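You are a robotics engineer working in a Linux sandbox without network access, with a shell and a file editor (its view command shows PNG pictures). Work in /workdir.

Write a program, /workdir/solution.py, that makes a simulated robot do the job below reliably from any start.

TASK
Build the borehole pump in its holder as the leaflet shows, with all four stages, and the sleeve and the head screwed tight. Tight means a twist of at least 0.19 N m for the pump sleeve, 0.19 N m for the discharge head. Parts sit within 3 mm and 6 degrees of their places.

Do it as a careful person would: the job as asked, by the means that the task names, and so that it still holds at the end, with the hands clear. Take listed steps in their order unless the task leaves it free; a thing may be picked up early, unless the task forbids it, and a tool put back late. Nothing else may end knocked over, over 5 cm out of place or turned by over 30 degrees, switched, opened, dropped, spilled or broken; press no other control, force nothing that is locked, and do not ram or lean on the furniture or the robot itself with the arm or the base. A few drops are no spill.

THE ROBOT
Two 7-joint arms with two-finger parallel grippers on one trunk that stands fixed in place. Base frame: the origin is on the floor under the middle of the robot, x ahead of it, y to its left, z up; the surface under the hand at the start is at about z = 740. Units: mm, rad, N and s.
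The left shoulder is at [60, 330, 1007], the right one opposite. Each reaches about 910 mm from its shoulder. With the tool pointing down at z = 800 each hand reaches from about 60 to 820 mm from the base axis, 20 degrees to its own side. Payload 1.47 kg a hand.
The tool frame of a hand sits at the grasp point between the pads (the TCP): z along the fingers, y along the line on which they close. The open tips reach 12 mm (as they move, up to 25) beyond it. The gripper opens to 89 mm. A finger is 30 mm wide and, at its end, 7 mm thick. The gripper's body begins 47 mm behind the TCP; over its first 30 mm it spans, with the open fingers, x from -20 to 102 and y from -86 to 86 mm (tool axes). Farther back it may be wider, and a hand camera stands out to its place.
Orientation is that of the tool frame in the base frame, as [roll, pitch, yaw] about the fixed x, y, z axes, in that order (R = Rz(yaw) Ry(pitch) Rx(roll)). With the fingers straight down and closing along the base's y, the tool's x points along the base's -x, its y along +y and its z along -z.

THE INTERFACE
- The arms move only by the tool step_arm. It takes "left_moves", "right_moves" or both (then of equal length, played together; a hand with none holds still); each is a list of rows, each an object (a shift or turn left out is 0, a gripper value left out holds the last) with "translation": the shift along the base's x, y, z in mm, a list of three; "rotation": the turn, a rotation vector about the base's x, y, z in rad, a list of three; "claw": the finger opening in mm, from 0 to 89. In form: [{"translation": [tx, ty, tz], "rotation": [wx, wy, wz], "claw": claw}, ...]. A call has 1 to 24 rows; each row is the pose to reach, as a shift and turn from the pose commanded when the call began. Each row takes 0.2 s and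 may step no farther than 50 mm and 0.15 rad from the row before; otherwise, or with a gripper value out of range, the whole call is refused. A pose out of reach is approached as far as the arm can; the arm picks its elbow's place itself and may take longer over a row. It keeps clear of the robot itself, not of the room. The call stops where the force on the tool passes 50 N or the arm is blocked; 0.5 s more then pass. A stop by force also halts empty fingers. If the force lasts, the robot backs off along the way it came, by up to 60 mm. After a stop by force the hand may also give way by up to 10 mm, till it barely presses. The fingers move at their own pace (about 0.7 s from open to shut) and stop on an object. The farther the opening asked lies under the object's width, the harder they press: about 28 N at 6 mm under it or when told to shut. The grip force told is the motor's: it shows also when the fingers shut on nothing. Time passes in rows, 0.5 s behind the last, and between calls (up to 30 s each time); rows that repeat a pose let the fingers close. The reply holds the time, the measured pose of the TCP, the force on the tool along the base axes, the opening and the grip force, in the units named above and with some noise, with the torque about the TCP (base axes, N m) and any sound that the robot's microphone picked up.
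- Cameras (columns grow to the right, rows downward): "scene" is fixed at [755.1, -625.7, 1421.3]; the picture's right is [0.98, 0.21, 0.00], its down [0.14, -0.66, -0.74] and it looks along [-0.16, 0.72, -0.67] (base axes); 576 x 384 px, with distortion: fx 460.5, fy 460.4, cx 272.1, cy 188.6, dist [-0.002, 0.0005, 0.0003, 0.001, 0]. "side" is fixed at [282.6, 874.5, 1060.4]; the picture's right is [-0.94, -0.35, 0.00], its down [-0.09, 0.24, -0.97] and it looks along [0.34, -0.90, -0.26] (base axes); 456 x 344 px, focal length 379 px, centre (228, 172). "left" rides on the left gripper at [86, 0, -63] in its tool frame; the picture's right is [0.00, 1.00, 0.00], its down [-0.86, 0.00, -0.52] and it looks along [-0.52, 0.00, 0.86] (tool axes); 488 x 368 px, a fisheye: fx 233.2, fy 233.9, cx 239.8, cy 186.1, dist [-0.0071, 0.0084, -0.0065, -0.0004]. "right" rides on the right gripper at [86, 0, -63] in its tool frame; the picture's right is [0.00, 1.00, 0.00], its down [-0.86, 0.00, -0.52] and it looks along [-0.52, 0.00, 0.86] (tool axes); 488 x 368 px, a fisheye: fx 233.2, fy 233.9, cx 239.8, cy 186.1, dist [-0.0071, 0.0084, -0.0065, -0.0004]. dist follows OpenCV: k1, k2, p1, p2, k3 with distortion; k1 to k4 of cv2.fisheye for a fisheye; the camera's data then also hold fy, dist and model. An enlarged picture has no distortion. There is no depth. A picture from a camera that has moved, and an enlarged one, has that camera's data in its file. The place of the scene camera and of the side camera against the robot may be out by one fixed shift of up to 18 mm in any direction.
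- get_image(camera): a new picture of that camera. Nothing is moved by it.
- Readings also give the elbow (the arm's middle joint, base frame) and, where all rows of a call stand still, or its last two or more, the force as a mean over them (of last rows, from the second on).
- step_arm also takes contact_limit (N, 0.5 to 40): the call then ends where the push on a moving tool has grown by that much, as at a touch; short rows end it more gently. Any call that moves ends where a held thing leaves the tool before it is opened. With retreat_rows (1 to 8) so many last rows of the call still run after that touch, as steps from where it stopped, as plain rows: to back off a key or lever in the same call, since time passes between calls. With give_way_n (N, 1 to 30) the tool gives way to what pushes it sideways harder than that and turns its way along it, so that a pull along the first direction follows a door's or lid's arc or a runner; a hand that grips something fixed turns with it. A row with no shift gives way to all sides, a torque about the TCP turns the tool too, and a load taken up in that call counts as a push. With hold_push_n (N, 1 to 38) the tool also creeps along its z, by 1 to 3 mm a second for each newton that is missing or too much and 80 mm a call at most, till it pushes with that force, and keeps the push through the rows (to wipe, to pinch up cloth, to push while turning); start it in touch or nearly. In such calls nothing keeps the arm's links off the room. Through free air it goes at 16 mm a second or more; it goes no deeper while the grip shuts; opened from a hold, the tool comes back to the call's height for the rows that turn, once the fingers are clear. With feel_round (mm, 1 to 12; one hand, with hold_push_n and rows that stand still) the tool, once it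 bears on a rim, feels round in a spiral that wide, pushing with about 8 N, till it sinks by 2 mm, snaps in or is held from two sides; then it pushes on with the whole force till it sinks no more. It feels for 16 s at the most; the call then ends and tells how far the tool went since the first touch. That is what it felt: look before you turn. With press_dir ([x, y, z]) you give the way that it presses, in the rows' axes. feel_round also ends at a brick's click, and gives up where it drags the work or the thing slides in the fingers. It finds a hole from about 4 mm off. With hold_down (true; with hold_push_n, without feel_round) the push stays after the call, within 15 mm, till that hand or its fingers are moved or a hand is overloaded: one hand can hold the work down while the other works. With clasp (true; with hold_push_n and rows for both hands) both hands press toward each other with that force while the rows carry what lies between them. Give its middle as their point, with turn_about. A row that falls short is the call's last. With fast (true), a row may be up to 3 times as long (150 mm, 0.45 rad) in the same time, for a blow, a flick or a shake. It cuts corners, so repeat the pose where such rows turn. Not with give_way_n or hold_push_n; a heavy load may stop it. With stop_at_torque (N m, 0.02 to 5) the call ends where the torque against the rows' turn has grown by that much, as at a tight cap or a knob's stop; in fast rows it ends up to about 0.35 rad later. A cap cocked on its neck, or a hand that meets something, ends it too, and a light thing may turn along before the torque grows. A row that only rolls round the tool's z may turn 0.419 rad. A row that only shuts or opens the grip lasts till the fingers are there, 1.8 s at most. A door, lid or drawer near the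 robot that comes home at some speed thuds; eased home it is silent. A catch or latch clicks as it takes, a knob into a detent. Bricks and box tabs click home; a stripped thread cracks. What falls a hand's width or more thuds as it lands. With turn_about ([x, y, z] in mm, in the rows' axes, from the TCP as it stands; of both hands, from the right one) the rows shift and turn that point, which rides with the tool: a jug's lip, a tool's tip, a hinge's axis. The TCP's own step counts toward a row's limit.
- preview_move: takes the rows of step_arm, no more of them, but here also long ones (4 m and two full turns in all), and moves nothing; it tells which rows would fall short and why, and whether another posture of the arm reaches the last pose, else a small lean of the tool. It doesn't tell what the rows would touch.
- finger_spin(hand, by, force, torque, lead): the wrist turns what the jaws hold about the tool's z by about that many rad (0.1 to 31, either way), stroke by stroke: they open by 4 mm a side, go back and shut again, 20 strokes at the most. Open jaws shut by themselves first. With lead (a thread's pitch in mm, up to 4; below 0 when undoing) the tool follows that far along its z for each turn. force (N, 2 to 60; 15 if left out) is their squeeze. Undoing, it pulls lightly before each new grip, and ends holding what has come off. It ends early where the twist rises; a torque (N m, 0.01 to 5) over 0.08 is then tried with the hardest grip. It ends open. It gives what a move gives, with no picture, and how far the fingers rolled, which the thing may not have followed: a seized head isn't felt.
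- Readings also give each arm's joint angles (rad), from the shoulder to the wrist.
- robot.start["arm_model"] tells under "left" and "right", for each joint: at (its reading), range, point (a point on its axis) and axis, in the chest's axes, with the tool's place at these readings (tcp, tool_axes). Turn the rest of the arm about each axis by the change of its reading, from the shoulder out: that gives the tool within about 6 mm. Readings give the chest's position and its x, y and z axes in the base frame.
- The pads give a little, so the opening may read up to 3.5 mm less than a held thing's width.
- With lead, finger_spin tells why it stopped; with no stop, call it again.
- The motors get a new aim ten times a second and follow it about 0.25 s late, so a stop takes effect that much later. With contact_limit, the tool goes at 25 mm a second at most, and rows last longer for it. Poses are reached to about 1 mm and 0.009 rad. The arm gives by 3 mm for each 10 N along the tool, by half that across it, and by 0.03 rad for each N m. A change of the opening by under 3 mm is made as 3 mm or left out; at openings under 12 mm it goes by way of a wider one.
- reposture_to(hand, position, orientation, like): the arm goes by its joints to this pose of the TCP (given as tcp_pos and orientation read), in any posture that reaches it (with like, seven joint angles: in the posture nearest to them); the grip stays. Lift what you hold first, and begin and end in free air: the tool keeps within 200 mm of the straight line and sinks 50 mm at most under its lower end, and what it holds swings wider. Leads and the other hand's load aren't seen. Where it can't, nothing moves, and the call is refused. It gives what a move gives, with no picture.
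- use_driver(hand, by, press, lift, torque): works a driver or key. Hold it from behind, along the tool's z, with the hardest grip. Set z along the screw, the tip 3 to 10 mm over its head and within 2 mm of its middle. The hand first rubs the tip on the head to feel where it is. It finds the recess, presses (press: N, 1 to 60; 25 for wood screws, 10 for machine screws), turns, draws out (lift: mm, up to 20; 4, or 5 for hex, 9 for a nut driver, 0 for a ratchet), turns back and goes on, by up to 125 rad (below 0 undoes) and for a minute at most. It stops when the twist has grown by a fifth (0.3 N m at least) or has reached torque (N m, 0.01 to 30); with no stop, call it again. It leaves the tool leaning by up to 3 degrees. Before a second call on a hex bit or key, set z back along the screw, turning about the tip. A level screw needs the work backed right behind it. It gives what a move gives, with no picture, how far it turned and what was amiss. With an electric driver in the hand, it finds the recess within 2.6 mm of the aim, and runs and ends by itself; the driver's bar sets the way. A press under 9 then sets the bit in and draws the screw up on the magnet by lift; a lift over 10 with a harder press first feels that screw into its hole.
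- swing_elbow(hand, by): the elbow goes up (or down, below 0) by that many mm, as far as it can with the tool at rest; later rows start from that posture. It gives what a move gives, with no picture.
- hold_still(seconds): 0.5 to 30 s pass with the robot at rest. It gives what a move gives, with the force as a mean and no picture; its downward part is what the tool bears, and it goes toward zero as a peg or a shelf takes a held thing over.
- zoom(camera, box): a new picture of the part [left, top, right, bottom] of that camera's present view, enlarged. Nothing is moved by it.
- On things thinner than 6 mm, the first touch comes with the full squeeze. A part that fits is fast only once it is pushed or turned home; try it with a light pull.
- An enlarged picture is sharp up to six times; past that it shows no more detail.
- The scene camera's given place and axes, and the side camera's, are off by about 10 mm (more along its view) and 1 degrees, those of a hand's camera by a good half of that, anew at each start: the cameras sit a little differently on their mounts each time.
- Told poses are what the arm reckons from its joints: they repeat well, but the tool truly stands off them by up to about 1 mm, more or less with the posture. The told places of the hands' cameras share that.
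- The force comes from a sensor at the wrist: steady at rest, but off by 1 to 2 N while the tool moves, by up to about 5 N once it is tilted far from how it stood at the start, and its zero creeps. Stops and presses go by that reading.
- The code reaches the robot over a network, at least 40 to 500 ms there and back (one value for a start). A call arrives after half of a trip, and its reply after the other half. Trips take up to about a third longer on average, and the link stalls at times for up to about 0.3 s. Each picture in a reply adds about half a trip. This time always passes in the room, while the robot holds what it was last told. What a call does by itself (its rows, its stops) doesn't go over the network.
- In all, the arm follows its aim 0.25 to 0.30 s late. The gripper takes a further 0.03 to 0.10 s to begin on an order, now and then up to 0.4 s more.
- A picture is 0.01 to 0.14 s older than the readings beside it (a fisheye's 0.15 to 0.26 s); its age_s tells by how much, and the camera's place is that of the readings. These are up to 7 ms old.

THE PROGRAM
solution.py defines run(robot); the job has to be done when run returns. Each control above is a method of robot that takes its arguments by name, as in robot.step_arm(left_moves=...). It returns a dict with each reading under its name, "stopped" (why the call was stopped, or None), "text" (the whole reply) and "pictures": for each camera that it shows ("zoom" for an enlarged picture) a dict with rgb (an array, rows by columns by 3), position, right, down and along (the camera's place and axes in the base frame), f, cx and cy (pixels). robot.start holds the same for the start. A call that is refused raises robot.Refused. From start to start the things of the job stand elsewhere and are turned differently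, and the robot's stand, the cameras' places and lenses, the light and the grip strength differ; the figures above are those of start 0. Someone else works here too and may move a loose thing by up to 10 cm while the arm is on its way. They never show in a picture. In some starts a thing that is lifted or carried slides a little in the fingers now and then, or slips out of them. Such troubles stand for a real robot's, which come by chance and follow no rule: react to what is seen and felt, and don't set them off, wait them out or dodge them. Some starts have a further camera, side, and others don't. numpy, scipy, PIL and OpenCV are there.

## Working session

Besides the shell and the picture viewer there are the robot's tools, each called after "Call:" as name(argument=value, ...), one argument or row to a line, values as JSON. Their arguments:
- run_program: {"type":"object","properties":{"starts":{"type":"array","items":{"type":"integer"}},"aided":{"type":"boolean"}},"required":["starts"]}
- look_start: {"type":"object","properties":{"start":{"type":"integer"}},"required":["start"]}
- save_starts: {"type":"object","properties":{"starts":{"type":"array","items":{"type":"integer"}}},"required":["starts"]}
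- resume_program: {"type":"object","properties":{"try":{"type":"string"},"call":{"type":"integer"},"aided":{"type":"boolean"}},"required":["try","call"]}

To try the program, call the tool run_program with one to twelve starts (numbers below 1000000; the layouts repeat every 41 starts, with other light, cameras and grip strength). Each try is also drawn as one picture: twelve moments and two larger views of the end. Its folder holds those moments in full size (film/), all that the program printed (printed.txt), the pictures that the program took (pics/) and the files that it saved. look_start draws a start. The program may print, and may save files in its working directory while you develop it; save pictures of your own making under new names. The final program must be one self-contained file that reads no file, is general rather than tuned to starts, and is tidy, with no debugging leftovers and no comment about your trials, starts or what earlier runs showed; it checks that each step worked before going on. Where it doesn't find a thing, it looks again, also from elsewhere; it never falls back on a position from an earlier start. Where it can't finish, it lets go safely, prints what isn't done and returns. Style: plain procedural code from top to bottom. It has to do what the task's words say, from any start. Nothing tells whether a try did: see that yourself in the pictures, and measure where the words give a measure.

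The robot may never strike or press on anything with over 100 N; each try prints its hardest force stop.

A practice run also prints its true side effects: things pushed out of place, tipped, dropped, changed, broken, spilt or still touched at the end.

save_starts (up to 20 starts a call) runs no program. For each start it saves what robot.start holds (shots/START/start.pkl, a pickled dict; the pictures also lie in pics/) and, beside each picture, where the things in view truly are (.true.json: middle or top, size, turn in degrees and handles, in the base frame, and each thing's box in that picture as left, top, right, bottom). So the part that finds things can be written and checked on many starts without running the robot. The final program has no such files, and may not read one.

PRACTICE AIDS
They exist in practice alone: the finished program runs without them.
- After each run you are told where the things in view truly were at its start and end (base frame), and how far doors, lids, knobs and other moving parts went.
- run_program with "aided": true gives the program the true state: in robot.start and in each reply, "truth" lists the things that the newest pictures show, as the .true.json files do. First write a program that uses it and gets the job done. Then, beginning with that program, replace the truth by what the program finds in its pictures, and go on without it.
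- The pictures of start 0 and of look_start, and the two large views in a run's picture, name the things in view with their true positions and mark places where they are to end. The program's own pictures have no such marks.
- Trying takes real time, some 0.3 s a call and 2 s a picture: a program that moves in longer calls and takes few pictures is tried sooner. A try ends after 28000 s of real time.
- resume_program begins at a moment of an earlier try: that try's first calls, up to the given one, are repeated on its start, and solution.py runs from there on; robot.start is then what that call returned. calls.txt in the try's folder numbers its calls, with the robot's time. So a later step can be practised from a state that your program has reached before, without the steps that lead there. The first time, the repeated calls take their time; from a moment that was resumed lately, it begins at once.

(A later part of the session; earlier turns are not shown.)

```bash
cd /workdir && md5sum solution.py tmp/final_v11b.py && python3 -m py_compile solution.py && echo compiled && wc -l solution.py && grep -nE "pickle|open\(|truth|imwrite|np\.save" solution.py; ls runs/072 | head -30
```

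```text
465ac491c130a66bb7210b579f62b421  solution.py
465ac491c130a66bb7210b579f62b421  tmp/final_v11b.py
compiled
1590 solution.pyls: cannot access 'runs/072': No such file or directory
```

```bash
cd /workdir && ls && ls runs | tail -20
```

```text
__pycache__
cal0.py
cam.py
dev.py
e.py
last.sh
lib0.py
mk.sh
mont.py
pics
prof.py
runs
shots
solution.py
src
start0
stats.py
t1.py
t10.py
t11.py
t12.py
t13.py
t14.py
t15.py
t16.py
t17.py
t18.py
t19.py
t2.py
t20.py
t21.py
t22.py
t23.py
t24.py
t25.py
t26.py
t27.py
t28.py
t29.py
t3.py
t30.py
t31.py
t32.py
t33.py
t34.py
t35.py
t36.py
t37.py
t38.py
t39.py
t4.py
t40.py
t41.py
t42.py
t43.py
t44.py
t45.py
t46.py
t47.py
t48.py
t5.py
t50.py
t51.py
t52.py
t6.py
t7.py
t8.py
t9.py
tmp
070_start100054
070_start100055
070_start100056
070_start100057
070_start100058
070_start100059
070_start100060
070_start100061
071_start100056
072_start100056
072_start100062
072_start100063
072_start100064
072_start100065
072_start100066
072_start100067
072_start100068
072_start100069
072_start100070
072_start100071
```

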